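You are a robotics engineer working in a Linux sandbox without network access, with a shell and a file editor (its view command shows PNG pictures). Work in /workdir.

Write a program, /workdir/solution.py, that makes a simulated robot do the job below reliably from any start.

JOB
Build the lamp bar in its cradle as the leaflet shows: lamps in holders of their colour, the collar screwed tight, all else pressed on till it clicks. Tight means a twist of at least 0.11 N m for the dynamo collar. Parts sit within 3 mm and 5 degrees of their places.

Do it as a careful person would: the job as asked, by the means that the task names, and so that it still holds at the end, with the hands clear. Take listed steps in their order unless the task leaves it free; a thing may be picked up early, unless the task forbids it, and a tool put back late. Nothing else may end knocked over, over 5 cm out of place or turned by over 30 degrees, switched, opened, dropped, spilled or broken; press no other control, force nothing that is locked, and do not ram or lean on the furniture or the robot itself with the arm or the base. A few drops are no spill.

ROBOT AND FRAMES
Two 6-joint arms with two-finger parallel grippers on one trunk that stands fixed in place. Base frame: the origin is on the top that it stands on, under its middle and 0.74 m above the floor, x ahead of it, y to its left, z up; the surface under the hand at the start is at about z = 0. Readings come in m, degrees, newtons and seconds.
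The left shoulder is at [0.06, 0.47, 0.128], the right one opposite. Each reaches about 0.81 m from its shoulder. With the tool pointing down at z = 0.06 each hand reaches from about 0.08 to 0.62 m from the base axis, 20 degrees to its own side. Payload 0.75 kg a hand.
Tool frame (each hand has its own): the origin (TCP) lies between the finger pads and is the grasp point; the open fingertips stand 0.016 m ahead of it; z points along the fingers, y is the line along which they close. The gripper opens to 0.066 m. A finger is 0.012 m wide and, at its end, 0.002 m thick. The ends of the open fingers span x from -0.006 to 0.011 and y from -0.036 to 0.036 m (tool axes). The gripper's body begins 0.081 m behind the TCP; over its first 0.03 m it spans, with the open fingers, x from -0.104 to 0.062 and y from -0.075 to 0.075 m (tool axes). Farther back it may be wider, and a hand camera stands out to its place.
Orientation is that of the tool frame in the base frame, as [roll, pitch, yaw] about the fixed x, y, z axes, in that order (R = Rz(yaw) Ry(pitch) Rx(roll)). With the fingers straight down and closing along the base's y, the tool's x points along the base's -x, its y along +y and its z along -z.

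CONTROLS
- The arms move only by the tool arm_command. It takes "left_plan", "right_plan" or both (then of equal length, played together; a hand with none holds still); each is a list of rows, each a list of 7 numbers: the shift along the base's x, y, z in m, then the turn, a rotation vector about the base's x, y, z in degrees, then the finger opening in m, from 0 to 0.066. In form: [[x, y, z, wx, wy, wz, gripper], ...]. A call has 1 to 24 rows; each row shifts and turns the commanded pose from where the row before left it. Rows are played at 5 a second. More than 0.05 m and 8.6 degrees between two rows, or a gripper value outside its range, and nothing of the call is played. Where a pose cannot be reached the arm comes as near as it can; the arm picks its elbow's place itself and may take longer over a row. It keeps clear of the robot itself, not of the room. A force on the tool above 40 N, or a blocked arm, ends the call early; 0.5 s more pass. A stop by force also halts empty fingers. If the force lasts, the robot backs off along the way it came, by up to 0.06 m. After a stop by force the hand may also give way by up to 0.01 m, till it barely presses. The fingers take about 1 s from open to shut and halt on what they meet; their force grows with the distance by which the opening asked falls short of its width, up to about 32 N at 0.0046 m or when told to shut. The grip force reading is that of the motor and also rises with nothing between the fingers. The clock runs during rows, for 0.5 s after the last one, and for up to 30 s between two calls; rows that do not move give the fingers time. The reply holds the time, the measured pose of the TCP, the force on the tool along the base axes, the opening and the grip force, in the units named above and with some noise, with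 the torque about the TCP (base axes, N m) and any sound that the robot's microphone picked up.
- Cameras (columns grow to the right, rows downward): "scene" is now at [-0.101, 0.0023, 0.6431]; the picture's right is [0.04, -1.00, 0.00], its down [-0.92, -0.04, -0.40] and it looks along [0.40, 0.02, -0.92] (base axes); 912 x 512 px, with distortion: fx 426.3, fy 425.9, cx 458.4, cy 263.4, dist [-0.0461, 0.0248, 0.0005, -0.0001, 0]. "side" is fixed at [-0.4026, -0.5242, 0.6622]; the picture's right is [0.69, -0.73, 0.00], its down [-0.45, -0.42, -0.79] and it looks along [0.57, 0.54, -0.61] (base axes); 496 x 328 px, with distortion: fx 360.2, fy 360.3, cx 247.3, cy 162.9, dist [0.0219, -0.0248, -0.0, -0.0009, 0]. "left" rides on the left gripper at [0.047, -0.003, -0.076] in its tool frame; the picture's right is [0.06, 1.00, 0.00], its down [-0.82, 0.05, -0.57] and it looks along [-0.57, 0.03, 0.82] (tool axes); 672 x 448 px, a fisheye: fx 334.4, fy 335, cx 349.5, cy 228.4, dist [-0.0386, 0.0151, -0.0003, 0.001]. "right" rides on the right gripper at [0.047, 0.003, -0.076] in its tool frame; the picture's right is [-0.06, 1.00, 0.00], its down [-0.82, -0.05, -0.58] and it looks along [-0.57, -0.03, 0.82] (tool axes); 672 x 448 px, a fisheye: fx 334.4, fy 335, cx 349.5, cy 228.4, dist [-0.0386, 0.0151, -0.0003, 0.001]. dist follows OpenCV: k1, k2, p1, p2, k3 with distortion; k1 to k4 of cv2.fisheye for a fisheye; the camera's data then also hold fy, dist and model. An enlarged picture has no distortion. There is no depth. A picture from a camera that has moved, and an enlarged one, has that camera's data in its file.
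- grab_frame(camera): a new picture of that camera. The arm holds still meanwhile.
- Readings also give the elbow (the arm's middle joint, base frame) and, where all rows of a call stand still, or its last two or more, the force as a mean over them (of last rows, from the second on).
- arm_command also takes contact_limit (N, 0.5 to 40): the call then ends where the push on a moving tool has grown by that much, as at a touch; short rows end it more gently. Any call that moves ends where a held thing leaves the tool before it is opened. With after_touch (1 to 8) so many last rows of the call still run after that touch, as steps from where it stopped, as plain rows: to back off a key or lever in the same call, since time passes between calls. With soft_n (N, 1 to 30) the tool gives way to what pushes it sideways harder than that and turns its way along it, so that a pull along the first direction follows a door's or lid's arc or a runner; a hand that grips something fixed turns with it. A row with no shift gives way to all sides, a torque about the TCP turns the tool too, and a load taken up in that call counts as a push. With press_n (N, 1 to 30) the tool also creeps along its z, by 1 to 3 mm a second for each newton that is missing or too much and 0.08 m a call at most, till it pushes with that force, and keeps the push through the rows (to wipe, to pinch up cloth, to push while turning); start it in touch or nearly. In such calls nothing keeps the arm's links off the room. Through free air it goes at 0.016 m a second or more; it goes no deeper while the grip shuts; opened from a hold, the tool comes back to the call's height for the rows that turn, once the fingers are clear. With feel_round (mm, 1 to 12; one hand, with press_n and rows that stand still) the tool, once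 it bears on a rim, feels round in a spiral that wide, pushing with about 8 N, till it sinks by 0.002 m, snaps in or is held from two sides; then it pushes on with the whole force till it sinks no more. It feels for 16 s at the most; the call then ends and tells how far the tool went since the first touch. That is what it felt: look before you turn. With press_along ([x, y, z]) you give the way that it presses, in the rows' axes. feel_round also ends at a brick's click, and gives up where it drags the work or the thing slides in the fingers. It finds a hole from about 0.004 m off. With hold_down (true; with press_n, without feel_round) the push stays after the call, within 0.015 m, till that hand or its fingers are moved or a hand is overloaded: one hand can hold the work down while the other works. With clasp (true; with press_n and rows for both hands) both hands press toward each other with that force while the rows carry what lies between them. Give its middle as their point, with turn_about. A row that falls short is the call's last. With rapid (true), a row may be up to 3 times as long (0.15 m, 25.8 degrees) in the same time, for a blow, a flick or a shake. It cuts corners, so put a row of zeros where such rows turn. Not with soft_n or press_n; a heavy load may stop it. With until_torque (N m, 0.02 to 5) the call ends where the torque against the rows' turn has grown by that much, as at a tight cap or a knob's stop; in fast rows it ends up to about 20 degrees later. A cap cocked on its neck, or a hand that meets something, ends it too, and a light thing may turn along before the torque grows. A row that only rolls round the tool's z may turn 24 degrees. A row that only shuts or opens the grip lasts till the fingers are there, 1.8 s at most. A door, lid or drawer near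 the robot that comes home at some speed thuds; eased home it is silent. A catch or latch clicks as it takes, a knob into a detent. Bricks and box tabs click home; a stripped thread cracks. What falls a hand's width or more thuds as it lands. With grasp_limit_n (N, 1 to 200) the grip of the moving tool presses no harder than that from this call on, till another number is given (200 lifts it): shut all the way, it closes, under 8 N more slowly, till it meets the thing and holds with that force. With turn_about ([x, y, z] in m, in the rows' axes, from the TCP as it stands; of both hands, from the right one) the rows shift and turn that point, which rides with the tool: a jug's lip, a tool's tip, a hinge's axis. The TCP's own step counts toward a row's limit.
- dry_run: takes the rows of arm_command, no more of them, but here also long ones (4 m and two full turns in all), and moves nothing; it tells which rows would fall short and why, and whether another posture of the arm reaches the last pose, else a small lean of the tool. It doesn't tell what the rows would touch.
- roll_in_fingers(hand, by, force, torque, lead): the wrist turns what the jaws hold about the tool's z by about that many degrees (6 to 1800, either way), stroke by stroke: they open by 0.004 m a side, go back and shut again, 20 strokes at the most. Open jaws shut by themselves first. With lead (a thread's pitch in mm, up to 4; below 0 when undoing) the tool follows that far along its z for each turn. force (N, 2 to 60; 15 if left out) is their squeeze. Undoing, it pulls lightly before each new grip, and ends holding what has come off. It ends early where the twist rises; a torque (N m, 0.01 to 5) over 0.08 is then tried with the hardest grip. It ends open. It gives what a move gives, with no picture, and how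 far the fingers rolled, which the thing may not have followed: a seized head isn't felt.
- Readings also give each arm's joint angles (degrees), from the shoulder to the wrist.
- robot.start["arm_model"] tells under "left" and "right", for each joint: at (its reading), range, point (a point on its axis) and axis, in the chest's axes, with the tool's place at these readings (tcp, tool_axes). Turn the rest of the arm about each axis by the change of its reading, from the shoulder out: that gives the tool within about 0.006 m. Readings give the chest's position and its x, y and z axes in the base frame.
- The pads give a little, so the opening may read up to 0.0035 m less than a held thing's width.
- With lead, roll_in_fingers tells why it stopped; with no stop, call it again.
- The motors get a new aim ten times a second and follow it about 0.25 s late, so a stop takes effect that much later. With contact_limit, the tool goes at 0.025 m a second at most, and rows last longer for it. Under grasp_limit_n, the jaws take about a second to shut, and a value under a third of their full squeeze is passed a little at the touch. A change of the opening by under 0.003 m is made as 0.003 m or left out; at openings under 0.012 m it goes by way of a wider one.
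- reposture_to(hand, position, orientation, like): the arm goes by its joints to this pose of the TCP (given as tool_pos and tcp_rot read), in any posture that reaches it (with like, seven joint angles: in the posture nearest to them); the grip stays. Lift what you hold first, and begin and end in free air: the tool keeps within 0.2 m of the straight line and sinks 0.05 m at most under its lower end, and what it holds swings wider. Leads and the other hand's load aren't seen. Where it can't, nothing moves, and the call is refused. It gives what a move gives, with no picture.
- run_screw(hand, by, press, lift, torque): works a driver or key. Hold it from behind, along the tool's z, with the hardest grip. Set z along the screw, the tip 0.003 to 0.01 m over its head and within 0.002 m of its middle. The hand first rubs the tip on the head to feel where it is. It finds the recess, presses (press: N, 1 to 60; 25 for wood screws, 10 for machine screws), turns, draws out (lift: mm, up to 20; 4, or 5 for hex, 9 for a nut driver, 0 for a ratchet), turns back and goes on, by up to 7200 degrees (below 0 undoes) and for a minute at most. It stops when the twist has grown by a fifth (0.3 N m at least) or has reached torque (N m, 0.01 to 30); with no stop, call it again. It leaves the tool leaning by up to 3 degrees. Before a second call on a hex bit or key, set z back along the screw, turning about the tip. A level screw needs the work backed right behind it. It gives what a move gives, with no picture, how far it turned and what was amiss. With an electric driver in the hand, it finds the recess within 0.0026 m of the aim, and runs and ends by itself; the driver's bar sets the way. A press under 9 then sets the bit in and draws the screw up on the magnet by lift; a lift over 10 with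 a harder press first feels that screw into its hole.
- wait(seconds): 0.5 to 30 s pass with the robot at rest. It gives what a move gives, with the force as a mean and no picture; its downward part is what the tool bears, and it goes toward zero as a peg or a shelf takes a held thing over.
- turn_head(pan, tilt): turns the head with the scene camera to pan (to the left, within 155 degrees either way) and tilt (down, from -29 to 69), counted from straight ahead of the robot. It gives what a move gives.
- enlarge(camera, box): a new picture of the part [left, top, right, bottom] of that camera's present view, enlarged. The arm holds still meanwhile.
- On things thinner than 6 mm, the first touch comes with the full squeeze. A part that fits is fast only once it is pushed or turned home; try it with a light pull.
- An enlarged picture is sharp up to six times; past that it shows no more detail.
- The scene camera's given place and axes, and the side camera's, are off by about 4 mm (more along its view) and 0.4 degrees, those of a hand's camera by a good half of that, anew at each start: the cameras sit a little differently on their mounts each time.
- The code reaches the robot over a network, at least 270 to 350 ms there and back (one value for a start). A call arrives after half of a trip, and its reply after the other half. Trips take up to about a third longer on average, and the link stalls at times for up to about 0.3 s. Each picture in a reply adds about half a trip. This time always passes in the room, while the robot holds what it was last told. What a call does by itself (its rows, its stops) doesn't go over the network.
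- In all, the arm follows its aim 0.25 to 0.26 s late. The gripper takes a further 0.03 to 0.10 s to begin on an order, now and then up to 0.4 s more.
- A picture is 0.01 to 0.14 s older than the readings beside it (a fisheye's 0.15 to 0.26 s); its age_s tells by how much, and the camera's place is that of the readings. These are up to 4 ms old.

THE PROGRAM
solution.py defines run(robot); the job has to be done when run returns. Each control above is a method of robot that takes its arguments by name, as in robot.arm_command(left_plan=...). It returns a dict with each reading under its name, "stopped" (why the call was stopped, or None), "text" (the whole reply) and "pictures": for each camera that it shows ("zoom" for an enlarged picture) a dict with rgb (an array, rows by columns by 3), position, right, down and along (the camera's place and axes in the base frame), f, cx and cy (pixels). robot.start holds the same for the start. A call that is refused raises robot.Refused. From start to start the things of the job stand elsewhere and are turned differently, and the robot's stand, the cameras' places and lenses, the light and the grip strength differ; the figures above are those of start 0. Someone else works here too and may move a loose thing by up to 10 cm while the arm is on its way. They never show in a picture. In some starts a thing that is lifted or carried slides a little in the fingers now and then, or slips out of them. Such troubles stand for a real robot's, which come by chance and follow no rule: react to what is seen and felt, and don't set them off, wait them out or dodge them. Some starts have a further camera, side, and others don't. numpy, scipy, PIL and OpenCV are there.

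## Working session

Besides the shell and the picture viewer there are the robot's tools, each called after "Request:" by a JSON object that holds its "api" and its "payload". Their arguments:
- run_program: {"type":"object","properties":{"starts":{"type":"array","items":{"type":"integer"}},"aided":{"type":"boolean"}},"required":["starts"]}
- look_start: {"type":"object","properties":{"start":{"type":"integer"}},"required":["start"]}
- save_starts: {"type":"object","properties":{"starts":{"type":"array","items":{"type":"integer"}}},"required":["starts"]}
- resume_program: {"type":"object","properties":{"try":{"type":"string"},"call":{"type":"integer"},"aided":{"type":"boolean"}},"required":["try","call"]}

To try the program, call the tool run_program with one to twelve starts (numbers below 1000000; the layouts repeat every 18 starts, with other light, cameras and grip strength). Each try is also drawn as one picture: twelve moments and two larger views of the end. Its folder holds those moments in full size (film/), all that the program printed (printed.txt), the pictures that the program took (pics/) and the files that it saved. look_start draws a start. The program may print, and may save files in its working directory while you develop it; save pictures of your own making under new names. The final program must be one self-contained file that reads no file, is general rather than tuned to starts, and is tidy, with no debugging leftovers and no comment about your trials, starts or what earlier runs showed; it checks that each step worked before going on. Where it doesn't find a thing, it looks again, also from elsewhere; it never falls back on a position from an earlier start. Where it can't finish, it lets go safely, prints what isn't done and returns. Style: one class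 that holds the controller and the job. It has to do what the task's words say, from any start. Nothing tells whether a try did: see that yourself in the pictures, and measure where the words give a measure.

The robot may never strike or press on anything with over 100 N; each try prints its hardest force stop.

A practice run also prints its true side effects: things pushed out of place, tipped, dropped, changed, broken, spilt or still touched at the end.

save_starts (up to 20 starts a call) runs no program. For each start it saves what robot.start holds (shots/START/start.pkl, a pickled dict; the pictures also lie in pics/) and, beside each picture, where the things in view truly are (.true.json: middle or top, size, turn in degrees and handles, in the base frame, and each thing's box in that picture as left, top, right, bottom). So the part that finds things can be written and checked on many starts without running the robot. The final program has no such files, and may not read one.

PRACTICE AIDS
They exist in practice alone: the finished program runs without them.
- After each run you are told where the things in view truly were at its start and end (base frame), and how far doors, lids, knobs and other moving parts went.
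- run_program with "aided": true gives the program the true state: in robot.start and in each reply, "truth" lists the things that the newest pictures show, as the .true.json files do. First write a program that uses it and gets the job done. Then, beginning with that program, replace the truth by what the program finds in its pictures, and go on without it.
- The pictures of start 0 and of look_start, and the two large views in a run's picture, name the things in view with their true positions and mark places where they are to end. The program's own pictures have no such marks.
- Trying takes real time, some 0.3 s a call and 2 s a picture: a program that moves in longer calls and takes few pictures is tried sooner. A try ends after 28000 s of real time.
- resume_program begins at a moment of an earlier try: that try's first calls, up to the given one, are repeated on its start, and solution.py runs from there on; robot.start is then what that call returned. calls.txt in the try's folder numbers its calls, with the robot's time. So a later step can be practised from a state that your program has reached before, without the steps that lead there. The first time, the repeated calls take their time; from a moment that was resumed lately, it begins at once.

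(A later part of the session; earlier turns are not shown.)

```bash
cd /workdir/dev; ls; wc -l p*_*.py; cat p1_geo.py p2_shapes.py
```

```text
__pycache__
ba.py
bars.pkl
base.py
build.sh
cal0.pkl
core.py
exp.py
fake.py
kfit.py
lay0.pkl
lay1.pkl
lay10.pkl
lay11.pkl
lay12.pkl
lay13.pkl
lay14.pkl
lay15.pkl
lay16.pkl
lay17.pkl
lay2.pkl
lay3.pkl
lay4.pkl
lay5.pkl
lay6.pkl
lay7.pkl
lay8.pkl
lay9.pkl
p1_geo.py
p2_shapes.py
p3_vision.py
p4_control.py
p5_seeing.py
p6_plan.py
p7_job.py
plot.py
t1.py
t10.py
t11.py
t12.py
t2.py
t3.py
t4.py
t5.py
t6.py
t7.py
t8.py
t9.py
  197 p1_geo.py
  172 p2_shapes.py
  253 p3_vision.py
  220 p4_control.py
  310 p5_seeing.py
   96 p6_plan.py
  104 p7_job.py
 1352 total
"""Builds the lamp bar in its cradle, step by step as the leaflet shows.

The cameras and both arms are first calibrated on the cradle and the racks. Parts are found by
colour and located by fitting their outlines. A lying part is picked with the hand leaning one
way and set upright by leaning the other way; where that cannot be done from where it lies, it
is first laid down somewhere better. Lengths are in metres and angles in radians, except in the
tables of shapes, which are in millimetres.
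"""
from contextlib import suppress
from functools import lru_cache
from itertools import product
from types import SimpleNamespace

import cv2
import numpy as np
from scipy.optimize import least_squares
from scipy.spatial import ConvexHull
from scipy.spatial.transform import Rotation

MM, DEG = 1e-3, np.pi / 180
EX, EY, EZ = np.eye(3)

# ---------------------------------------------------------------- geometry


def frame(position=(0, 0, 0), turn=(0, 0, 0)):
    """Poses (4 x 4) from positions and rotation vectors; both may be arrays of them."""
    position, turn = np.broadcast_arrays(np.asarray(position, float), np.asarray(turn, float))
    pose = np.zeros(position.shape[:-1] + (4, 4))
    pose[..., :3, :3] = Rotation.from_rotvec(np.array(turn.reshape(-1, 3))).as_matrix().reshape(turn.shape + (3,))
    pose[..., :3, 3] = position
    pose[..., 3, 3] = 1
    return pose


def turned(axis, angle):
    return frame(turn=np.multiply.outer(angle, axis))


def nudge(steps):
    """Poses from six numbers each: a shift and a rotation vector."""
    return frame(steps[..., :3], steps[..., 3:6])


def shifted(pose, shift):
    return frame(shift) @ pose


def inverse(pose):
    return np.linalg.inv(pose)


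def carry(pose, points):
    """Points (n x 3) moved by one pose or by each of an array of poses."""
    return points @ np.swapaxes(pose[..., :3, :3], -1, -2) + pose[..., None, :3, 3]


def difference(start, end):
    """The shift and the rotation vector, in base axes, that lead from one pose to another."""
    turn = Rotation.from_matrix(end[..., :3, :3] @ np.swapaxes(start[..., :3, :3], -1, -2))
    return np.concatenate([end[..., :3, 3] - start[..., :3, 3], turn.as_rotvec()], -1)


def moved(pose, steps):
    """The pose shifted and turned about its own origin, in base axes."""
    return frame(pose[:3, 3] + steps[..., :3], steps[..., 3:6]) @ frame(-pose[:3, 3]) @ pose


def norm(vectors):
    return np.linalg.norm(vectors, axis=-1)


def unit(vectors):
    return vectors / (norm(vectors)[..., None] + 1e-12)


def dot(a, b):
    return (a * b).sum(-1)


def circle(count):
    angles = np.arange(count) * 2 * np.pi / count
    return np.stack([np.cos(angles), np.sin(angles), 0 * angles], -1)


def ramp(value, low, high):
    return np.clip((value - low) / (high - low), 0, 1)


def leaning(position, heading, lean, roll):
    """A tool pose with the hand leaning toward a heading; at no roll its camera is on that side."""
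    return frame(position) @ turned(EZ, heading) @ turned(EY, lean) @ turned(EX, np.pi) @ turned(EZ, roll)


def bearing(vector):
    return np.arctan2(vector[..., 1], vector[..., 0])


# ---------------------------------------------------------------- the arms

SIDE = {"left": -1, "right": 1}
SHOULDER = {"left": np.array([0.06, 0.47, 0.128]), "right": np.array([0.06, -0.47, 0.128])}
UPPER_ARM, UPPER_BEND, FOREARM, HAND_LENGTH = 0.3059, np.arctan(0.2), 0.3, 0.2
JOINT_RANGE = np.array([[-175, 175], [-104, 70], [2, 178], [-175, 175], [-105, 126], [-175, 175]]) * DEG
FLANGE = turned(EY, 90 * DEG)
STIFFNESS = np.array([80, 265, 227, 52, 87, 30.0])
FULLY_OPEN, FINGERTIP = 0.066, 0.016


def arm_links(hand, joints):
    """Elbow, wrist and tool pose for joint angles (... x 6)."""
    side, q = SIDE[hand], np.moveaxis(joints, -1, 0)
    waist = shifted(turned(EZ, side * q[0]), SHOULDER[hand])
    elbow = waist @ turned(EY, q[1] + UPPER_BEND) @ frame(UPPER_ARM * EZ)
    wrist = elbow @ turned(EY, q[2] - UPPER_BEND - np.pi / 2) @ frame(FOREARM * EX)
    tool = wrist @ turned(EX, side * q[3]) @ turned(EY, q[4]) @ turned(EX, side * q[5])
    return elbow[..., :3, 3], wrist[..., :3, 3], tool @ FLANGE @ frame(HAND_LENGTH * EZ)


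def tool_pose(hand, joints):
    return arm_links(hand, joints)[2]


def solve_arm(hand, tool):
    """Both sets of joint angles (... x 2 x 6) for tool poses; nan where out of reach."""
    side = SIDE[hand]
    wrist = tool[..., :3, 3] - HAND_LENGTH * tool[..., :3, 2] - SHOULDER[hand]
    out, up, span = norm(wrist[..., :2]), wrist[..., 2], norm(wrist)
    cosine = (UPPER_ARM ** 2 + span ** 2 - FOREARM ** 2) / (2 * UPPER_ARM * span)
    waist = np.arctan2(wrist[..., 1], wrist[..., 0])
    upper = np.arctan2(out, up) - np.arccos(np.clip(cosine, -1, 1))
    lower = np.arctan2(out - UPPER_ARM * np.sin(upper), up - UPPER_ARM * np.cos(upper))
    rest = np.swapaxes(turned(EZ, waist) @ turned(EY, lower - np.pi / 2), -1, -2)[..., :3, :3]
    rest = rest @ tool[..., :3, :3] @ FLANGE[:3, :3].T
    joints = np.stack([np.stack([
        side * waist, upper - UPPER_BEND, lower - upper + UPPER_BEND,
        side * np.arctan2(flip * rest[..., 1, 0], -flip * rest[..., 2, 0]),
        flip * np.arccos(np.clip(rest[..., 0, 0], -1, 1)),
        side * np.arctan2(flip * rest[..., 0, 1], flip * rest[..., 0, 2])], -1) for flip in (1, -1)], -2)
    joints[cosine >= 1] = np.nan
    return joints


def joint_room(joints):
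    """How far the nearest joint is from the end of its range (negative: beyond it or out of reach)."""
    room = np.minimum(joints - JOINT_RANGE[:, 0], JOINT_RANGE[:, 1] - joints).min(-1)
    return np.nan_to_num(room, nan=-1.0)


def joint_give(joints):
    """How far each joint sags under the arm's weight, and how far it sticks behind its aim."""
    upper = joints[1] + UPPER_BEND
    out = UPPER_ARM * np.sin(upper) + FOREARM * np.sin(joints[1] + joints[2])
    sag = np.array([0, 0.1 + 2.3 * out, 0.5, 0, 0, 0])
    stick = np.array([0.26, 0.15 + 1.2 * out, 0.52, 0.2, 0.15, 0.25])
    return sag * DEG, stick * DEG


def joint_loads(hand, joints, point, force):
    """The torques with which the joints (... x 6) push a point of the tool with a force."""
    spots = carry(tool_pose(hand, joints[..., None, :] + 1e-4 * np.vstack([np.zeros(6), np.eye(6)])), point[None])
    return (spots[..., 1:, 0, :] - spots[..., :1, 0, :]) @ force / 1e-4


def hand_pieces(opening):
    """The gripper as convex pieces, each given by two cross sections (z, x from, x to, y from, y to)."""
    gap = opening / MM / 2
    pieces = [[(-81, -23, 23, -75, 75), (-112, -23, 23, -75, 75)],
              [(-112, -30, 30, -30, 30), (-215, -30, 30, -30, 30)],
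              [(-68, 42, 56, -9, 9), (-88, 20, 63, -9, 9)],
              [(-95, -95, -50, -27, 27), (-128, -108, -25, -27, 27)],
              [(-128, -108, -25, -27, 27), (-148, -70, -25, -27, 27)]]
    finger = [(16, -5, 6, 0, 2), (-32, -21, 22, 5, 26), (-50, -27, 29, 7, 30), (-81, -23, 23, 9, 30)]
    for side in (1, -1):
        cuts = [(z, x0, x1, side * (gap + y0), side * (gap + y1)) for z, x0, x1, y0, y1 in finger]
        pieces += [list(pair) for pair in zip(cuts, cuts[1:])]
    return np.array(pieces) * MM


def piece_points(piece, spacing):
    """Points on the skin of one piece of the gripper."""
    points = []
    for share in np.linspace(0, 1, int(abs(piece[1, 0] - piece[0, 0]) / spacing) + 2):
        z, x0, x1, y0, y1 = piece[0] + share * (piece[1] - piece[0])
        x, y = np.meshgrid(*[np.linspace(a, b, int(abs(b - a) / spacing) + 2) for a, b in ((x0, x1), (y0, y1))])
        skin = np.ones(x.shape, bool)
        skin[1:-1, 1:-1] = share in (0, 1)
        points.append(np.stack([x[skin], y[skin], np.full(skin.sum(), z)], -1))
    return np.vstack(points)


@lru_cache
def hand_points(opening):
    """Points all over the gripper, closer together at the fingertips."""
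    return np.vstack([piece_points(piece, 4 * MM if piece[0, 0] > 0 else 12 * MM) for piece in hand_pieces(opening)])


# ---------------------------------------------------------------- shapes


def signed_gap(*beyond):
    """The distance to a solid (negative inside) from how far points lie beyond each pair of its faces."""
    return np.sqrt(sum(np.maximum(b, 0) ** 2 for b in beyond)) + np.minimum(np.max(beyond, 0), 0)


def lathe(colour, profile, x=0, y=0, weight=1.0):
    """A solid of revolution about z; the profile runs as (radius, z) from its bottom to its top."""
    profile, centre = np.array(profile, float) * MM, np.array([x, y, 0]) * MM
    steps = np.diff(profile, axis=0)
    normals = unit(np.stack([steps[:, 1], -steps[:, 0]], -1))
    ring = circle(int(np.clip(profile[:, 0].max() / (0.35 * MM), 8, 32)))
    skin, sides, rims = [], [], []
    for start, step, normal in zip(profile, steps, normals):
        count = int(norm(step) / (1.5 * MM)) + 1
        for radius, z in start + np.outer((np.arange(count) + 0.5) / count, step):
            sides.append((radius, z, *normal))
            area = np.full((len(ring), 1), radius * norm(step) / count)
            skin.append(np.hstack([centre + radius * ring + z * EZ, normal[0] * ring + normal[1] * EZ, area]))
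    for (radius, z), below, above in zip(profile[1:], normals, normals[1:]):
        if below @ above < 0.6:
            rims.append(np.hstack([centre + radius * ring + z * EZ, np.cross(EZ, ring),
                                   below[0] * ring + below[1] * EZ, above[0] * ring + above[1] * EZ]))
    heights = profile[1:-1, 1] + np.arange(len(profile) - 2) * 1e-9

    def gap(points):
        z = points[..., 2]
        out = np.hypot(points[..., 0] - centre[0], points[..., 1] - centre[1]) - np.interp(z, heights, profile[1:-1, 0])
        return signed_gap(out, np.maximum(profile[0, 1] - z, z - profile[-1, 1]))

    return SimpleNamespace(colour=colour, weight=weight, centre=centre, skin=np.vstack(skin), gap=gap,
                           sides=np.array(sides), rims=np.vstack(rims))


def rod(colour, radius, bottom, top, **more):
    return lathe(colour, [(0, bottom), (radius, bottom), (radius, top), (0, top)], **more)


def dome(colour, radius, bottom, waist, top, **more):
    arc = [(radius * np.cos(a), waist + (top - waist) * np.sin(a)) for a in np.linspace(0, 80 * DEG, 6)]
    return lathe(colour, [(0, bottom), (radius, bottom)] + arc + [(0, top)], **more)


def block(colour, half_x, half_y, bottom, top, x=0, y=0, spacing=1.5, weight=1.0):
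    half = np.array([half_x, half_y, (top - bottom) / 2]) * MM
    centre = np.array([x, y, (top + bottom) / 2]) * MM
    counts = (2 * half / (spacing * MM)).astype(int) + 1
    ticks = [np.outer((np.arange(n) + 0.5) / n * 2 - 1, axis) * half for n, axis in zip(counts, np.eye(3))]
    skin, rims = [], []
    for k in range(3):
        first, second = np.eye(3)[k - 1], np.eye(3)[k - 2]
        face = (ticks[k - 1][:, None] + ticks[k - 2]).reshape(-1, 3)
        for a in (1, -1):
            normal = a * np.eye(3)[k]
            skin.append(np.hstack([centre + face + normal * half, np.tile([*normal, MM ** 2], (len(face), 1))]))
            for b in (1, -1):
                faces = np.tile(np.concatenate([np.eye(3)[k], a * first, b * second]), (counts[k], 1))
                rims.append(np.hstack([centre + ticks[k] + (a * first + b * second) * half, faces]))
    return SimpleNamespace(colour=colour, weight=weight, centre=centre, skin=np.vstack(skin), sides=np.zeros((0, 4)),
                           gap=lambda points: signed_gap(*np.moveaxis(abs(points - centre) - half, -1, 0)),
                           rims=np.vstack(rims))


def blade(heading):
    """One flat blade of the propeller."""
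    along = np.linspace(12, 73, 24)
    half = np.interp(along, [8, 22, 42, 68, 75], [2, 7.5, 9, 6.5, 2])
    skin = [(r, s * w, 8, 0, 0, up, w * MM) for r, w in zip(along, half) for s in (-0.6, 0, 0.6) for up in (1, -1)]
    skin += [(r, s * w, 8, 0, s, 0, w * MM / 3) for r, w in zip(along, half + 1) for s in (-1, 1)]
    skin, pose, bounds = np.array(skin), turned(EZ, heading), block("pale", 33, 8, 5, 11, x=42, spacing=99)
    skin = np.hstack([carry(pose, skin[:, :3] * MM), carry(pose, skin[:, 3:6]), skin[:, 6:] * MM])
    return SimpleNamespace(colour="pale", weight=0.5, centre=np.zeros(3), skin=skin, sides=np.zeros((0, 4)),
                           gap=lambda points: bounds.gap(points @ pose[:3, :3]), rims=np.zeros((0, 12)))


def shape(*solids, creases=True):
    """Solids joined into one thing, with a sample of its skin to compare with the colours in a picture."""
    chance, spots = np.random.default_rng(0), []
    for solid in solids:
        covered = np.any([other.gap(solid.skin[:, :3] + 0.5 * MM * solid.skin[:, 3:6]) < 0
                          for other in solids if other is not solid], 0)
        share = solid.skin[:, 6] * ~covered
        count = int(30 + 130 * min(solid.weight, 1))
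        picks = np.searchsorted(np.cumsum(share) / share.sum(), (np.arange(count) + chance.random(count)) / count)
        spots.append(solid.skin[picks, :6])
    skin = np.vstack([np.vstack([solid.skin[:, :3], solid.rims[:, :3]]) for solid in solids])
    hull = skin[ConvexHull(skin).vertices]
    return SimpleNamespace(solids=solids, spots=spots, creases=creases, hull=hull,
                           cloud=np.vstack([hull, np.vstack(spots)[:, :3]]),
                           middle=np.average(solids[0].skin[:, :3], 0, solids[0].skin[:, 6]),
                           gap=lambda points: np.min([solid.gap(points) for solid in solids], 0))


def outline(thing, eye):
    """Points and directions of the edges that show from an eye, all in the thing's own frame."""
    points, tangents, trust = [], [], []
    for solid in thing.solids:
        spot, along, first, second = np.split(solid.rims, 4, axis=1)
        first, second = dot(first, eye - spot) > 0, dot(second, eye - spot) > 0
        shows = (first != second) | (first & second & thing.creases)
        points.append(spot[shows])
        tangents.append(along[shows])
        trust.append(np.where(first != second, 1, 0.5)[shows])
        radius, z, outward, upward = solid.sides[solid.sides[:, 2] > 0.05].T
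        sight = eye - solid.centre
        cosine = (radius - upward * (sight[2] - z) / outward) / norm(sight[:2])
        shows = abs(cosine) < 1
        for side in (1, -1):
            angle = np.arctan2(sight[1], sight[0]) + side * np.arccos(cosine[shows])
            ray = np.stack([np.cos(angle), np.sin(angle), 0 * angle], -1)
            spot = solid.centre + radius[shows, None] * ray + z[shows, None] * EZ
            points.append(spot)
            tangents.append(unit(np.cross(outward[shows, None] * ray + upward[shows, None] * EZ, eye - spot)))
            trust.append(np.ones(len(spot)))
    points, tangents, trust = np.vstack(points), np.vstack(tangents), np.concatenate(trust)
    way = points[:, None] + unit(eye - points)[:, None] * (np.geomspace(0.6, 60, 20) * MM)[:, None]
    shows = ~(thing.gap(way) < -0.2 * MM).any(1)
    return points[shows], tangents[shows], trust[shows]


BOARD_Z, HOLDER_Z, BOSS_Z = 21, 29, 33
HOLDERS = [(165, "red"), (125, "green"), (85, "yellow"), (-85, "yellow"), (-125, "green"), (-165, "red")]
FITTINGS = [rod(colour, 9, BOARD_Z, HOLDER_Z, y=y, weight=0.15) for y, colour in HOLDERS]
FITTINGS.append(rod("pale", 14.7, BOARD_Z, BOSS_Z, weight=0.15))
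FURNITURE = {
    "bar": shape(block("wood", 37, 199, 0, 6, spacing=14), block("board", 21, 185, 17, BOARD_Z, spacing=12),
                 block("wood", 32.7, 69.7, 6, 18, spacing=12), *FITTINGS, creases=False),
    "lamp rack": shape(block("wood", 50, 130, 0, 6, spacing=12), block("wood", 14, 126, 6, 18, x=-28, spacing=12),
                       *[rod("dark", 4.05, 17.9, 18, x=-28, y=42 * k - 105) for k in range(6)], creases=False),
    "plug rack": shape(block("wood", 35, 110, 0, 6, spacing=12), block("wood", 18, 45, 6, 16, y=60, spacing=12),
                       creases=False)}
SOCKETS = shape(*FITTINGS)
LEAFLET, LEAFLET_LEAN = shape(block("pale", 1, 210, 0, 300, spacing=12), creases=False), turned(EY, 30 * DEG)
TABLE = np.array([(0.45, 0.6, 0), (0.45, -0.6, 0), (-0.31, -0.6, 0), (-0.31, 0.6, 0)])
TRUNK = shape(rod("dark", 54, 0, 45), block("dark", 33, 30, 45, 105, spacing=20),
              *[rod("dark", 28, z, z + 50, x=25 - 0.3 * z) for z in range(105, 500, 50)])
ARM_FOOT = shape(rod("dark", 113, 0, 22), rod("dark", 62, 22, 150), block("dark", 60, 55, 0, 80, x=-140, spacing=20))

PARTS = {
    "dynamo": shape(rod("metal", 12, 5, 30), rod("dark", 12, 0, 5, weight=0.25),
                    rod("brass", 4.5, 30, 34, weight=0.1), rod("metal", 2, 34, 62, weight=0.35),
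                    *[rod("brass", 1.6, -8.5, 0, y=y, weight=0.1) for y in (6, -6)]),
    "collar": shape(lathe("orange", [(0, 0), (19, 0), (19, 40), (18.6, 43), (0, 43)]),
                    rod("dark", 6.2, 43, 43.05, weight=0.2), rod("dark", 14, -0.05, 0, weight=0.2)),
    "blinker": shape(block("blue", 6.8, 8.8, 0, 21.6),
                     *[rod("brass", 1.4, -5, 0, y=y, weight=0.15) for y in (4.5, -4.5)]),
    "lens": shape(dome("glass", 11.5, 8, 24, 34), rod("white", 12, 0, 8, weight=0.6)),
    "propeller": shape(rod("pale", 9, 0, 16), rod("dark", 2.6, 16, 16.05, weight=0.02),
                       *[blade(k * 120 * DEG) for k in range(3)]),
    "cap": shape(lathe("red", [(0, 0), (9, 0), (8.9, 9), (7.9, 14), (6.3, 18), (3.3, 21.5), (0.8, 23), (0, 23)])),
    **{colour + " lamp": shape(dome(colour, 7, 0, 13, 20), rod("metal", 3.5, -10, 0, weight=0.3))
       for colour in ("red", "green", "yellow")}}
KIT = {kind: 6 if kind == "lens" else 2 if "lamp" in kind else 1 for kind in PARTS}
# How each part may come to rest: its axis' angle from upright and its roll about that axis, in degrees,
# and what is taken off the merit of such a pose for being unlikely.
RESTS = {**dict.fromkeys(PARTS, [(90, 0, 0)]), "lens": [(90, 0, 0), (0, 0, -0.1)], "cap": [(91, 0, 0), (0, 0, -0.1)],
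         "blinker": [(90, 0, 0), (90, 90, 0), (180, 0, -0.1)], "propeller": [(0, 0, 0)],
         "collar": [(0, 0, 0), (90, 0, -0.1), (180, 0, -0.1)]}
# Where along its axis each part may be pinched, and how wide it is there.
PINCH = {**dict.fromkeys(PARTS, (0, 13, 14)), "dynamo": (0, 30, 24), "collar": (20, 43, 38), "blinker": (0, 21, 18),
         "lens": (8, 24, 23), "propeller": (9, 16, 18), "cap": (0, 11, 18)}
# The turns about its axis in which a part fits its place, where not every one does.
FITTING_TURNS = {"dynamo": (0, 180), "blinker": (0, 180), "propeller": (60, 180, 300)}
# The leaflet's steps: each part's place along the bar and the height at which it seats.
STEPS = [[("dynamo", 0, BOSS_Z)], [("collar", 0, BOARD_Z + 1)], [("blinker", -50, BOARD_Z)],
         [(colour + " lamp", y, HOLDER_Z) for y, colour in HOLDERS], [("lens", y, BOARD_Z) for y, _ in HOLDERS],
         [("propeller", 0, 68)], [("cap", 0, 84)]]
# How far above its seat a part first comes up against something.
ENTRY = {**dict.fromkeys(PARTS, 10), "dynamo": 9, "collar": 73, "blinker": 5, "lens": 28, "propeller": 25, "cap": 9}
```

```bash
cd /workdir/dev; cat p3_vision.py
```

```text
# ---------------------------------------------------------------- pictures

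# Hues as (log red/green, log blue/green), counted from the hue of the table top.
HUES = {"table": [(0, 0), (0.02, -0.15)], "wood": [(0.12, 0.07), (0.25, 0.03)], "grey": [(-0.14, 0.24)],
        "red": [(0.35, 0.24), (0.6, 0.15), (0.95, 0.1)], "green": [(-0.43, -0.03), (-0.8, -0.3)],
        "yellow": [(-0.1, -0.35), (0.03, -0.5), (0.06, -0.95)], "blue": [(-0.4, 0.66)],
        "orange": [(0.22, -0.2), (0.42, -0.35), (0.52, -0.7)]}
KINDS_BY_COLOUR = {"red": ["red lamp", "cap"], "green": ["green lamp"], "yellow": ["yellow lamp"],
                   "orange": ["collar"], "blue": ["blinker"], "grey": ["lens", "dynamo", "propeller"]}


def project(view, local):
    """Pixels of points that are given in the camera's own frame."""
    flat = local[..., :2] / np.maximum(local[..., 2:], 1e-3)
    if view.model == "fisheye":
        off = norm(local[..., :2])[..., None] + 1e-12
        angle = np.arctan2(off, local[..., 2:])
        flat = local[..., :2] / off * angle * np.polyval([*view.dist[::-1], 1], angle ** 2)
    elif view.model == "radial":
        k1, k2, p1, p2, k3 = view.dist
        square, x, y = np.minimum(dot(flat, flat), 4)[..., None], flat[..., :1], flat[..., 1:]
        skew = np.concatenate([2 * p1 * x * y + p2 * (square + 2 * x * x),
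                               2 * p2 * x * y + p1 * (square + 2 * y * y)], -1)
        flat = flat * np.polyval([k3, k2, k1, 1], square) + skew
    return flat * view.focal + view.centre


def pixels(view, points):
    return project(view, (points - view.pose[:3, 3]) @ view.pose[:3, :3])


def lookup(image, spots):
    """The image's values at pixels (... x 2), zero outside of it."""
    flat = np.asarray(spots, np.float32).reshape(-1, 2)
    rows = np.resize(flat, (len(flat) // 1000 + 1, 1000, 2))
    values = cv2.remap(image, rows, None, cv2.INTER_LINEAR)
    return values.reshape(-1, *image.shape[2:])[:len(flat)].reshape(spots.shape[:-1] + image.shape[2:])


def log_colours(rgb):
    """Hue (two numbers) and brightness of each pixel."""
    red, green, blue = np.moveaxis(np.log(rgb + np.float32(10)), -1, 0)
    return np.stack([red - green, blue - green, (red + green + blue) / 3], -1)


def colour_maps(view, table_hue, grain):
    """For each colour of the shapes, how well each pixel matches it; grain is the pixels to a millimetre."""
    tone = log_colours(cv2.GaussianBlur(view.rgb.astype(np.float32), (0, 0), max(0.5, 0.15 * grain)))
    first, second = tone[..., 0] - np.float32(table_hue[0]), tone[..., 1] - np.float32(table_hue[1])
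    gaps = {name: np.min([np.hypot(first - a, second - b) for a, b in hues], 0) for name, hues in HUES.items()}
    nearest = np.min(list(gaps.values()), 0)
    maps = {name: np.exp((nearest - gap) * 25) for name, gap in gaps.items()}
    total = sum(maps.values())
    maps = {name: share / total for name, share in maps.items()}
    table = (maps["table"] > 0.7) & (view.free > 0)
    light = tone[..., 2] - (np.median(tone[..., 2][table]) if table.mean() > 0.05 else 4.75)
    maps["dark"] = (1 - ramp(light, -0.7, -0.4)) * (1 - maps["wood"])
    maps["brass"] = maps["yellow"] + maps["orange"]
    maps["board"] = maps["grey"] * (1 - ramp(light, 0, 0.2))
    maps["metal"] = maps["grey"] * ramp(light, -0.75, -0.5)
    maps["pale"] = maps["grey"] * ramp(light, -0.3, -0.1)
    window = (2 * int(14 * grain) + 1,) * 2
    around = cv2.blur(maps["pale"] * light, window) / (cv2.blur(maps["pale"], window) + 1e-4)
    brighter = ramp(light - around, -0.02, 0.12)
    maps["white"] = maps["pale"] * (0.4 + 0.6 * brighter)
    maps["glass"] = maps["grey"] * ramp(light, -0.55, -0.35) * (1 - 0.5 * brighter)
    return {name: share.astype(np.float32) for name, share in maps.items()}


def cover(mask, view, points, margin=0, value=0):
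    """Paints over the convex outline of points."""
    local = (points - view.pose[:3, 3]) @ view.pose[:3, :3]
    local = local[local[:, 2] > 0.02]
    if len(local) > 2:
        hull = cv2.convexHull(np.int32(np.clip(project(view, local), -9999, 9999).round()))
        cv2.fillConvexPoly(mask, hull, value)
        if margin >= 1:
            cv2.polylines(mask, [hull], True, value, 2 * int(margin))


def likeness(view, thing, poses, halo=1.5 * MM):
    """For each pose, how well the thing's colours show inside its outline and not around it (up to 1)."""
    local = inverse(view.pose) @ poses
    total = weights = 0
    for solid, spots in zip(thing.solids, thing.spots):
        points = carry(local, spots[:, :3])
        normals = spots[:, 3:] @ np.swapaxes(local[..., :3, :3], -1, -2)
        facing = -dot(normals, unit(points))
        inner, outer = project(view, points), project(view, points + halo * normals)
        front = np.maximum(facing, 0)
        inside = front * lookup(view.free, inner)
        beside = (abs(facing) < 0.3) * lookup(view.free, outer)
        colour = view.maps[solid.colour]
        match = dot(inside, lookup(colour, inner)) / (inside.sum(-1) + 0.1 * front.sum(-1) + 1e-6) * 1.1
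        spill = dot(beside, lookup(colour, outer)) / (beside.sum(-1) + 1)
        total, weights = total + solid.weight * (match - 0.6 * spill), weights + solid.weight
    return total / weights


def best_guess(merit, spread, first=600, rounds=5):
    """The steps, drawn within about the spread of zero, for which the merit is highest."""
    chance, spread = np.random.default_rng(1), np.asarray(spread, float)
    steps = chance.normal(size=(first, len(spread))) * spread
    steps[0] = 0
    for round_ in range(rounds + 1):
        merits = merit(steps) - 0.004 * dot(steps / (spread + 1e-9), steps / (spread + 1e-9))
        order = np.argsort(-merits)[:8]
        if round_ == rounds:
            return steps[order[0]], merits[order[0]]
        jitter = chance.normal(size=(112, len(spread))) * spread * 0.4 * 0.65 ** round_
        steps = np.vstack([steps[order], np.repeat(steps[order], 14, 0) + jitter])


def drawn_outline(view, local, thing):
    """The outline's points, their pixels, the directions across it there and how sure each is to show."""
    points, tangents, trust = outline(thing, inverse(local)[:3, 3])
    spots = project(view, carry(local, points))
    along = project(view, carry(local, points + 0.1 * MM * tangents)) - spots
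    return points, spots, unit(along[:, ::-1] * [1, -1]), trust * (carry(local, points)[:, 2] > 0.02)


def edge_merit(view, thing, pose):
    """A function that tells, for poses near the given one, how much of the outline lies on edges (up to 1)."""
    points, _, across, trust = drawn_outline(view, inverse(view.pose) @ pose, thing)
    points, across, trust = (values[::len(points) // 150 + 1] for values in (points, across, trust))
    step = across * max(0.45 * view.grain, 1)

    def merit(poses):
        spots = pixels(view, carry(poses, points))
        ahead, behind = lookup(view.soft, spots + step), lookup(view.soft, spots - step)
        edge, seen = norm(ahead - behind) / (norm(ahead + behind) / 2 + 60), lookup(view.free, spots) * trust
        return dot(seen, 1 - np.exp(-edge / 0.09)) / (seen.sum(-1) + 0.1 * trust.sum() + 1e-6) * 1.1

    return merit


def find_edges(view, local, thing, reach):
    """Pairs the thing's outline with the strongest edges within reach (pixels) across it."""
    points, spots, across, trust = drawn_outline(view, local, thing)
    offsets = np.linspace(-reach, reach, int(4 * reach) + 5)
    line = spots[:, None] + across[:, None] * offsets[:, None]
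    seen = lookup(view.free, line).min(1) > 0.99
    gap = across[:, None] * view.blur
    edge = norm(lookup(view.smooth, line + gap) - lookup(view.smooth, line - gap))
    peak = np.argmax((edge * np.exp(-0.5 * (offsets / reach) ** 2))[:, 1:-1], 1) + 1
    before, top, after = (edge[np.arange(len(peak)), peak + k] for k in (-1, 0, 1))
    found = seen & (top >= before) & (top >= after) & (top > 6)
    offset = offsets[peak] + (offsets[1] - offsets[0]) * (before - after) / np.minimum(
        2 * (before - 2 * top + after), -1e-6)
    weight = trust * np.minimum(top / 25, 1)
    return SimpleNamespace(points=points[found], spots=(spots + across * offset[:, None])[found],
                           across=across[found], weight=weight[found], seen=trust[seen].sum())


def fit_edges(sightings, spread, reaches, start=None):
    """Adjusts numbers, each expected within its spread of zero, till outlines lie on the pictures' edges.

    sightings(numbers) lists (view, the thing's pose in the camera's frame, thing); reaches are in
    units of each view's blur. Gives the numbers, their information matrix and the share of the
    outlines that found an edge.
    """
    spread = np.asarray(spread, float)
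    numbers = np.zeros(len(spread)) if start is None else start
    for reach in reaches:
        pairs = [find_edges(view, local, thing, reach * view.blur) for view, local, thing in sightings(numbers)]

        def misses(values):
            return np.concatenate([dot(project(view, carry(local, pair.points)) - pair.spots, pair.across) / view.blur
                                   for (view, local, _), pair in zip(sightings(values), pairs)])

        miss, trust = misses(numbers), np.concatenate([pair.weight for pair in pairs])
        slopes = np.stack([(misses(numbers + step) - miss) / 0.01 for step in np.diag(spread) * 0.01], -1)
        for scale in (0.5, 0.3, 0.2):
            weight = trust / (1 + (miss / (scale * reach)) ** 2) / max(0.6, 0.25 * reach) ** 2
            information = slopes.T @ (slopes * weight[:, None]) + np.eye(len(spread))
            step = -np.linalg.solve(information, slopes.T @ (miss * weight) + numbers / spread)
            numbers, miss = numbers + step * spread, miss + slopes @ step
    share = trust[abs(miss) < 0.8].sum() / (sum(pair.seen for pair in pairs) + 5)
    return numbers, information / np.outer(spread, spread), share


def make_view(picture):
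    """A picture with its camera, as read; free marks the pixels that nothing known hides."""
    axes = Rotation.from_matrix(np.column_stack([picture["right"], picture["down"], picture["along"]]))
    view = SimpleNamespace(
        rgb=picture["rgb"], model=picture.get("model"), dist=picture.get("dist"),
        focal=np.array([picture["f"], picture.get("fy", picture["f"])]),
        centre=np.array([picture["cx"], picture["cy"]]), read=frame(picture["position"], axes.as_rotvec()),
        free=np.ones(picture["rgb"].shape[:2], np.float32), blur=1.0)
    view.pose = view.read
    view.smooth = cv2.GaussianBlur(view.rgb.astype(np.float32), (0, 0), 0.8)
    return view


def floor_grid(spacing):
    """Points (rows x columns x 3) on the table's plane, all over the robot's surroundings."""
    x, y = np.meshgrid(np.arange(-0.12, 0.72, spacing), np.arange(-0.6, 0.6, spacing), indexing="ij")
    return np.stack([x, y, 0 * x], -1)


def flat_steps(steps):
    """Poses from three numbers each: a shift along x and y and a turn about z."""
    return frame(steps * [1, 1, 0], steps * [0, 0, 1])


def on_level(view, pixel, height):
    """The point at a height that shows at a pixel."""
    def point(place):
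        return np.append(place, height)

    ahead = view.pose[:3, 3] + view.pose[:3, 2] * (height - view.pose[2, 3]) / min(view.pose[2, 2], -0.3)
    return point(least_squares(lambda place: pixels(view, point(place)) - pixel, ahead[:2], x_scale=0.01).x)


def locate(views, kind, pose, doubts, first=600):
    """A part's pose in the views, and its merit (up to 2) by colours and edges.

    Each doubt is a shift and a turn about the part's middle by which the given pose may be off.
    """
    thing, spread = PARTS[kind], np.ones(len(doubts))
    middle, edges = pose @ frame(thing.middle), [edge_merit(view, thing, pose) for view in views]
    shown = np.array([lookup(view.free, pixels(view, carry(pose, thing.cloud))).mean() + 0.01 for view in views])

    def placed(steps):
        return moved(middle, steps @ doubts) @ frame(-thing.middle)

    def merit(steps):
        poses = placed(steps)
        return shown @ [likeness(view, thing, poses) + edge(poses) for view, edge in zip(views, edges)] / shown.sum()

    steps = best_guess(merit, spread, first)[0]
    steps = fit_edges(lambda steps: [(view, inverse(view.pose) @ placed(steps), thing) for view in views],
                      spread, (4, 3, 2), steps)[0]
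    edges = [edge_merit(view, thing, placed(steps)) for view in views]
    return placed(steps), merit(steps) - 0.004 * steps @ steps


def doubts(shifts=(), turns=()):
    return np.array([[*shift, 0, 0, 0] for shift in shifts] + [[0, 0, 0, *turn] for turn in turns])


def pin_roll(view, pose):
    """The dynamo's turn about its axis, from the step between its two pins, and how well they repeat."""
    near = np.zeros_like(view.free)
    cover(near, view, carry(pose, np.vstack([0.012 * circle(12) + z * EZ for z in (0, -0.01)])), value=1)
    brass = cv2.GaussianBlur(view.maps["brass"] * near, (0, 0), 0.3 * view.grain)
    spots, rolls = np.argwhere(brass > 0.05)[:, ::-1], np.arange(-90, 90, 0.25) * DEG
    pins = pixels(view, carry(pose @ turned(EZ, rolls), np.array([[0, 6, -4], [0, -6, -4]]) * MM))
    shown = lookup(brass, spots)
    repeats = lookup(brass, spots + (pins[:, 0] - pins[:, 1])[:, None]) @ shown / (shown @ shown / 2 + 1)
    return rolls[repeats.argmax()], repeats.max()
```

```bash
cd /workdir/dev; cat p4_control.py
```

```text
# ---------------------------------------------------------------- the controller and the job

# Where a hand looks from to calibrate its arm: a place beside the bar (for the left hand), then in degrees
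# the heading that it leans toward (counted from its shoulder's), how far it leans, and its roll.
CALIBRATION_POSES = [(0.0, 0.14, 0.15, 0, 10, 0), (0.0, -0.06, 0.11, 0, 40, 0), (0.02, 0.08, 0.11, 70, 40, 20),
                     (0.06, 0.04, 0.12, 30, 20, 150), (0.07, 0.14, 0.11, -70, 40, -10),
                     (0.06, 0.18, 0.20, -20, 35, -150), (0.08, 0.15, 0.12, 140, 20, -70)]


HOVER = 0.035


class Trouble(Exception):
    """A step did not work out."""


class LampBarBuilder:
    PARKED = np.array([5, -15, 95, 0, 90, 0]) * DEG
    # Expected errors of an arm: its joints' zeros, its foot's pose and its camera's pose on the hand.
    ARM_SPREAD = np.array([2 * DEG] * 6 + [6 * MM, 6 * MM, 3 * MM] + [0.5 * DEG] * 3
                          + [2.2 * MM, 2.2 * MM, 3.5 * MM] + [0.25 * DEG] * 3)

    def __init__(self, robot):
        self.robot, self.reply = robot, robot.start
        self.wide = {name: make_view(robot.start["pictures"][name]) for name in ("scene", *SIDE)}
        self.mount = {hand: inverse(self.read_pose(hand)) @ self.wide[hand].read for hand in SIDE}
        self.aim = {hand: self.joints(hand) - joint_give(self.joints(hand))[0] for hand in SIDE}
        self.opening, self.strain = dict.fromkeys(SIDE, FULLY_OPEN), dict.fromkeys(SIDE, 0)
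        self.errors = {hand: np.zeros(18) for hand in SIDE}
        self.fixes = {hand: [] for hand in SIDE}
        self.scene_error, self.table_hue = np.eye(4), {}
        self.furniture, self.leaflet = {}, None
        self.loose, self.fitted, self.held = [], [], None

    # ------------------------------------------------------------ moving

    def call(self, control, **arguments):
        reply = getattr(self.robot, control)(**arguments)
        if "left_tool_pos" in reply:
            self.reply = reply
        return reply

    def joints(self, hand):
        return np.delete(self.reply[hand + "_joint angles"], 2) * DEG

    def read_pose(self, hand):
        turn = Rotation.from_euler("xyz", self.reply[hand + "_tcp_rot"], degrees=True)
        return frame(self.reply[hand + "_tool_pos"], turn.as_rotvec())

    @staticmethod
    def foot(hand, errors):
        return frame(SHOULDER[hand]) @ nudge(errors[6:12]) @ frame(-SHOULDER[hand])

    def true_pose(self, hand, joints, errors=None):
        """Where the tool truly is at these joint readings."""
        errors = self.errors[hand] if errors is None else errors
        return self.foot(hand, errors) @ tool_pose(hand, joints + errors[:6])

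    def postures(self, hand, tool):
        """The joint readings (... x 2 x 6) at which the tool truly has these poses."""
        return solve_arm(hand, inverse(self.foot(hand, self.errors[hand])) @ tool) - self.errors[hand][:6]

    def posture(self, hand, tool, like=None):
        """Of the postures for a tool pose, the one nearest to the given or the present one."""
        like = self.joints(hand) if like is None else like
        options = self.postures(hand, tool)
        if np.isnan(options).any():
            raise Trouble("a pose is out of reach")
        options = like + (options - like + np.pi) % (2 * np.pi) - np.pi
        return options[np.argmin(norm(options - like))]

    def tool(self, hand):
        """Where the tool truly is now."""
        joints = self.joints(hand)
        return self.true_pose(hand, joints) @ inverse(tool_pose(hand, joints)) @ self.read_pose(hand)

    def play(self, hand, rows, **options):
        rows = np.reshape(rows, (-1, 6))
        plan = np.column_stack([rows[:, :3], rows[:, 3:] / DEG, np.full(len(rows), self.opening[hand])]).tolist()
        for first in range(0, len(plan), 24):
            if self.call("arm_command", **{hand + "_plan": plan[first:first + 24]}, **options)["stopped"]:
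                break
        return self.reply["stopped"]

    def drive(self, hand, aims, pace=1.0, **options):
        """Takes the motors' aim through joint angles, in rows that use the given share of what a row may do."""
        aims = [self.aim[hand], *aims]
        fine = np.vstack([np.linspace(a, b, 40, endpoint=False) for a, b in zip(aims, aims[1:])] + aims[-1:])
        poses = tool_pose(hand, fine)
        steps = difference(poses[:-1], poses[1:])
        effort = np.max([norm(steps[:, :3]) / 0.042, norm(steps[:, 3:]) / (7.8 * DEG),
                         abs(np.diff(fine, axis=0)).max(1) / (10 * DEG)], 0) + 1e-9
        effort = np.append(0, np.cumsum(effort))
        marks = np.linspace(0, effort[-1], int(effort[-1] / pace) + 2)
        poses = tool_pose(hand, np.stack([np.interp(marks, effort, column) for column in fine.T], -1))
        self.aim[hand] = aims[-1]
        return self.play(hand, difference(poses[:-1], poses[1:]), **options)

    def follow(self, hand, postures, pace=1.0, strain=0):
        """Moves through postures, leading each joint by its sag, its friction and at the end a strain.

        Without strain the arm is taken to be free, so its place at the end tells anew where the aim lies.
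        """
        before = self.joints(hand)
        sag, stick = joint_give(before)
        lead, aims = np.clip(self.aim[hand] - self.strain[hand] - (before - sag), -stick, stick), []
        for joints, share in zip(postures, np.arange(1, len(postures) + 1) / len(postures)):
            sag, stick = joint_give(joints)
            lead = np.clip(lead + 6 * (joints - before), -stick, stick)
            aims.append(joints - sag + lead + share * strain + (1 - share) * self.strain[hand])
            before = joints
        stopped, self.strain[hand] = self.drive(hand, aims, pace), strain
        if stopped or not np.any(strain):
            off = self.joints(hand) - postures[-1]
            self.aim[hand] = self.aim[hand] - strain + off - 0.4 * np.clip(off, -0.25 * DEG, 0.25 * DEG)
            self.strain[hand] = 0
        return stopped

    def line(self, hand, goal, pace=0.6, strain=0):
        """Moves the tool straight to a pose."""
        start, joints = self.tool(hand), self.joints(hand)
        step, postures = difference(start, goal), [self.posture(hand, start)]
        count = int(max(norm(step[:3]) / 0.015, norm(step[3:]) / (8 * DEG))) + 1
        for share in np.arange(1, count + 1) / count:
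            postures.append(self.posture(hand, moved(start, share * step), postures[-1]))
        return self.follow(hand, np.array(postures[1:]) + joints - postures[0], pace, strain)

    def miss(self, hand, goal, point=np.zeros(3)):
        """From where a point of the tool is to where it should be."""
        return (carry(goal, point[None]) - carry(self.tool(hand), point[None]))[0]

    def settle(self, hand, goal, tolerance=0.8 * MM, point=np.zeros(3), tries=6):
        """Corrects the tool's place till a point of it is within the tolerance; tells how far off it stays."""
        for _ in range(tries):
            if norm(self.miss(hand, goal, point)) < tolerance:
                break
            self.line(hand, goal)
        return norm(self.miss(hand, goal, point))

    def grip(self, hand, opening, **options):
        self.opening[hand] = float(np.clip(opening, 0, FULLY_OPEN))
        self.play(hand, np.zeros(6), **options)
        return self.reply[hand + "_gripper_width"]

    # ------------------------------------------------------------ keeping clear

    def surroundings(self, without=None):
        """Everything that stands about, as (shape, pose)."""
        return (self.fixtures() + [(LEAFLET, self.leaflet)]
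                + [(PARTS[part.kind], part.pose) for part in self.loose + self.fitted if part is not without]
                + self.robot_body())

    def gaps(self, points, things):
        """How far points are from the table, its ends and the things, up to a few centimetres."""
        inside = carry(inverse(self.furniture["bar"]), points)
        gaps = np.min([points[..., 2], TABLE[0, 0] - inside[..., 0], TABLE[0, 1] + 0.01 - abs(inside[..., 1])], 0)
        for thing, pose in things:
            corners = carry(pose, thing.hull)
            low, high = corners.min(0) - 0.03, corners.max(0) + 0.03
            near = (points[..., 2] < high[2]) & (points[..., 0] > low[0]) & (points[..., 0] < high[0])
            near &= (points[..., 1] > low[1]) & (points[..., 1] < high[1])
            if near.any():
                gaps[near] = np.minimum(gaps[near], thing.gap((points[near] - pose[:3, 3]) @ pose[:3, :3]))
        return gaps

    def clearance(self, hand, postures, opening, things, load=None):
        """For each posture, the least room that the arm has to spare; its bulkier parts need more."""
        points = hand_points(round(opening, 3))
        needs = 9 * MM * ramp(-points[:, 2], 0, 0.08)
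        if load is not None:
            points, needs = np.vstack([points, load]), np.append(needs, np.zeros(len(load)))
        elbow, wrist, tool = arm_links(hand, postures + self.errors[hand][:6])
        forearm = elbow[:, None] + (wrist - elbow)[:, None] * np.linspace(0, 1, 8)[:, None]
        gaps = self.gaps(np.concatenate([carry(self.foot(hand, self.errors[hand]) @ tool, points), forearm], 1), things)
        return (gaps - np.append(needs, np.full(8, 0.028))).min(1)

    def route(self, hand, start, goal, opening, load=None):
        """Postures that lead from one to another with room to spare, or None."""
        def raised(joints, rise):
            tool, postures = self.true_pose(hand, joints), [joints]
            for height in np.arange(0.02, rise + MM, 0.02):
                postures.append(self.posture(hand, shifted(tool, height * EZ), postures[-1]))
            return postures

        things = self.surroundings()
        ends = self.clearance(hand, np.array([start, goal]), opening, things, load)
        for by_home in False, True:
            for rise in 0, 0.04, 0.08, 0.14, 0.2:
                try:
                    up, down = raised(start, rise), raised(goal, rise)[::-1]
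                except Trouble:
                    break
                middle = (up[-1] + down[0]) / 2
                corners = up + [np.concatenate([middle[:1], self.PARKED[1:3], middle[3:]])] * by_home + down
                path = np.vstack([np.linspace(a, b, int(abs(b - a).max() / (3 * DEG)) + 1, endpoint=False)
                                  for a, b in zip(corners, corners[1:])] + [goal])
                away = norm(self.true_pose(hand, path)[:, None, :3, 3] - self.true_pose(hand, path[[0, -1]])[:, :3, 3])
                wanted = np.minimum(0.02, (ends - 2 * MM + 0.2 * away).min(1))
                if (self.clearance(hand, path, opening, things, load) > wanted).all() and joint_room(path).min() > 0:
                    return corners[1:]
        return None

    def travel(self, hand, goal):
        """Takes an arm to a posture by a clear way."""
        load = self.held and self.held.hand == hand and carry(self.held.in_hand, PARTS[self.held.kind].cloud)
        width = max(self.opening[hand], self.reply[hand + "_gripper_width"])
        for _ in range(3):
            path = self.route(hand, self.joints(hand), goal, width, load if self.held else None)
            if path is None:
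                raise Trouble("no clear way for the arm")
            if self.follow(hand, path):
                raise Trouble("the arm was stopped on its way")
            if abs(self.joints(hand) - goal).max() < 4 * DEG:
                return
        raise Trouble("the arm does not get there")

    def park(self, hand):
        if abs(self.joints(hand) - self.PARKED).max() > 4 * DEG:
            self.travel(hand, self.PARKED)
```

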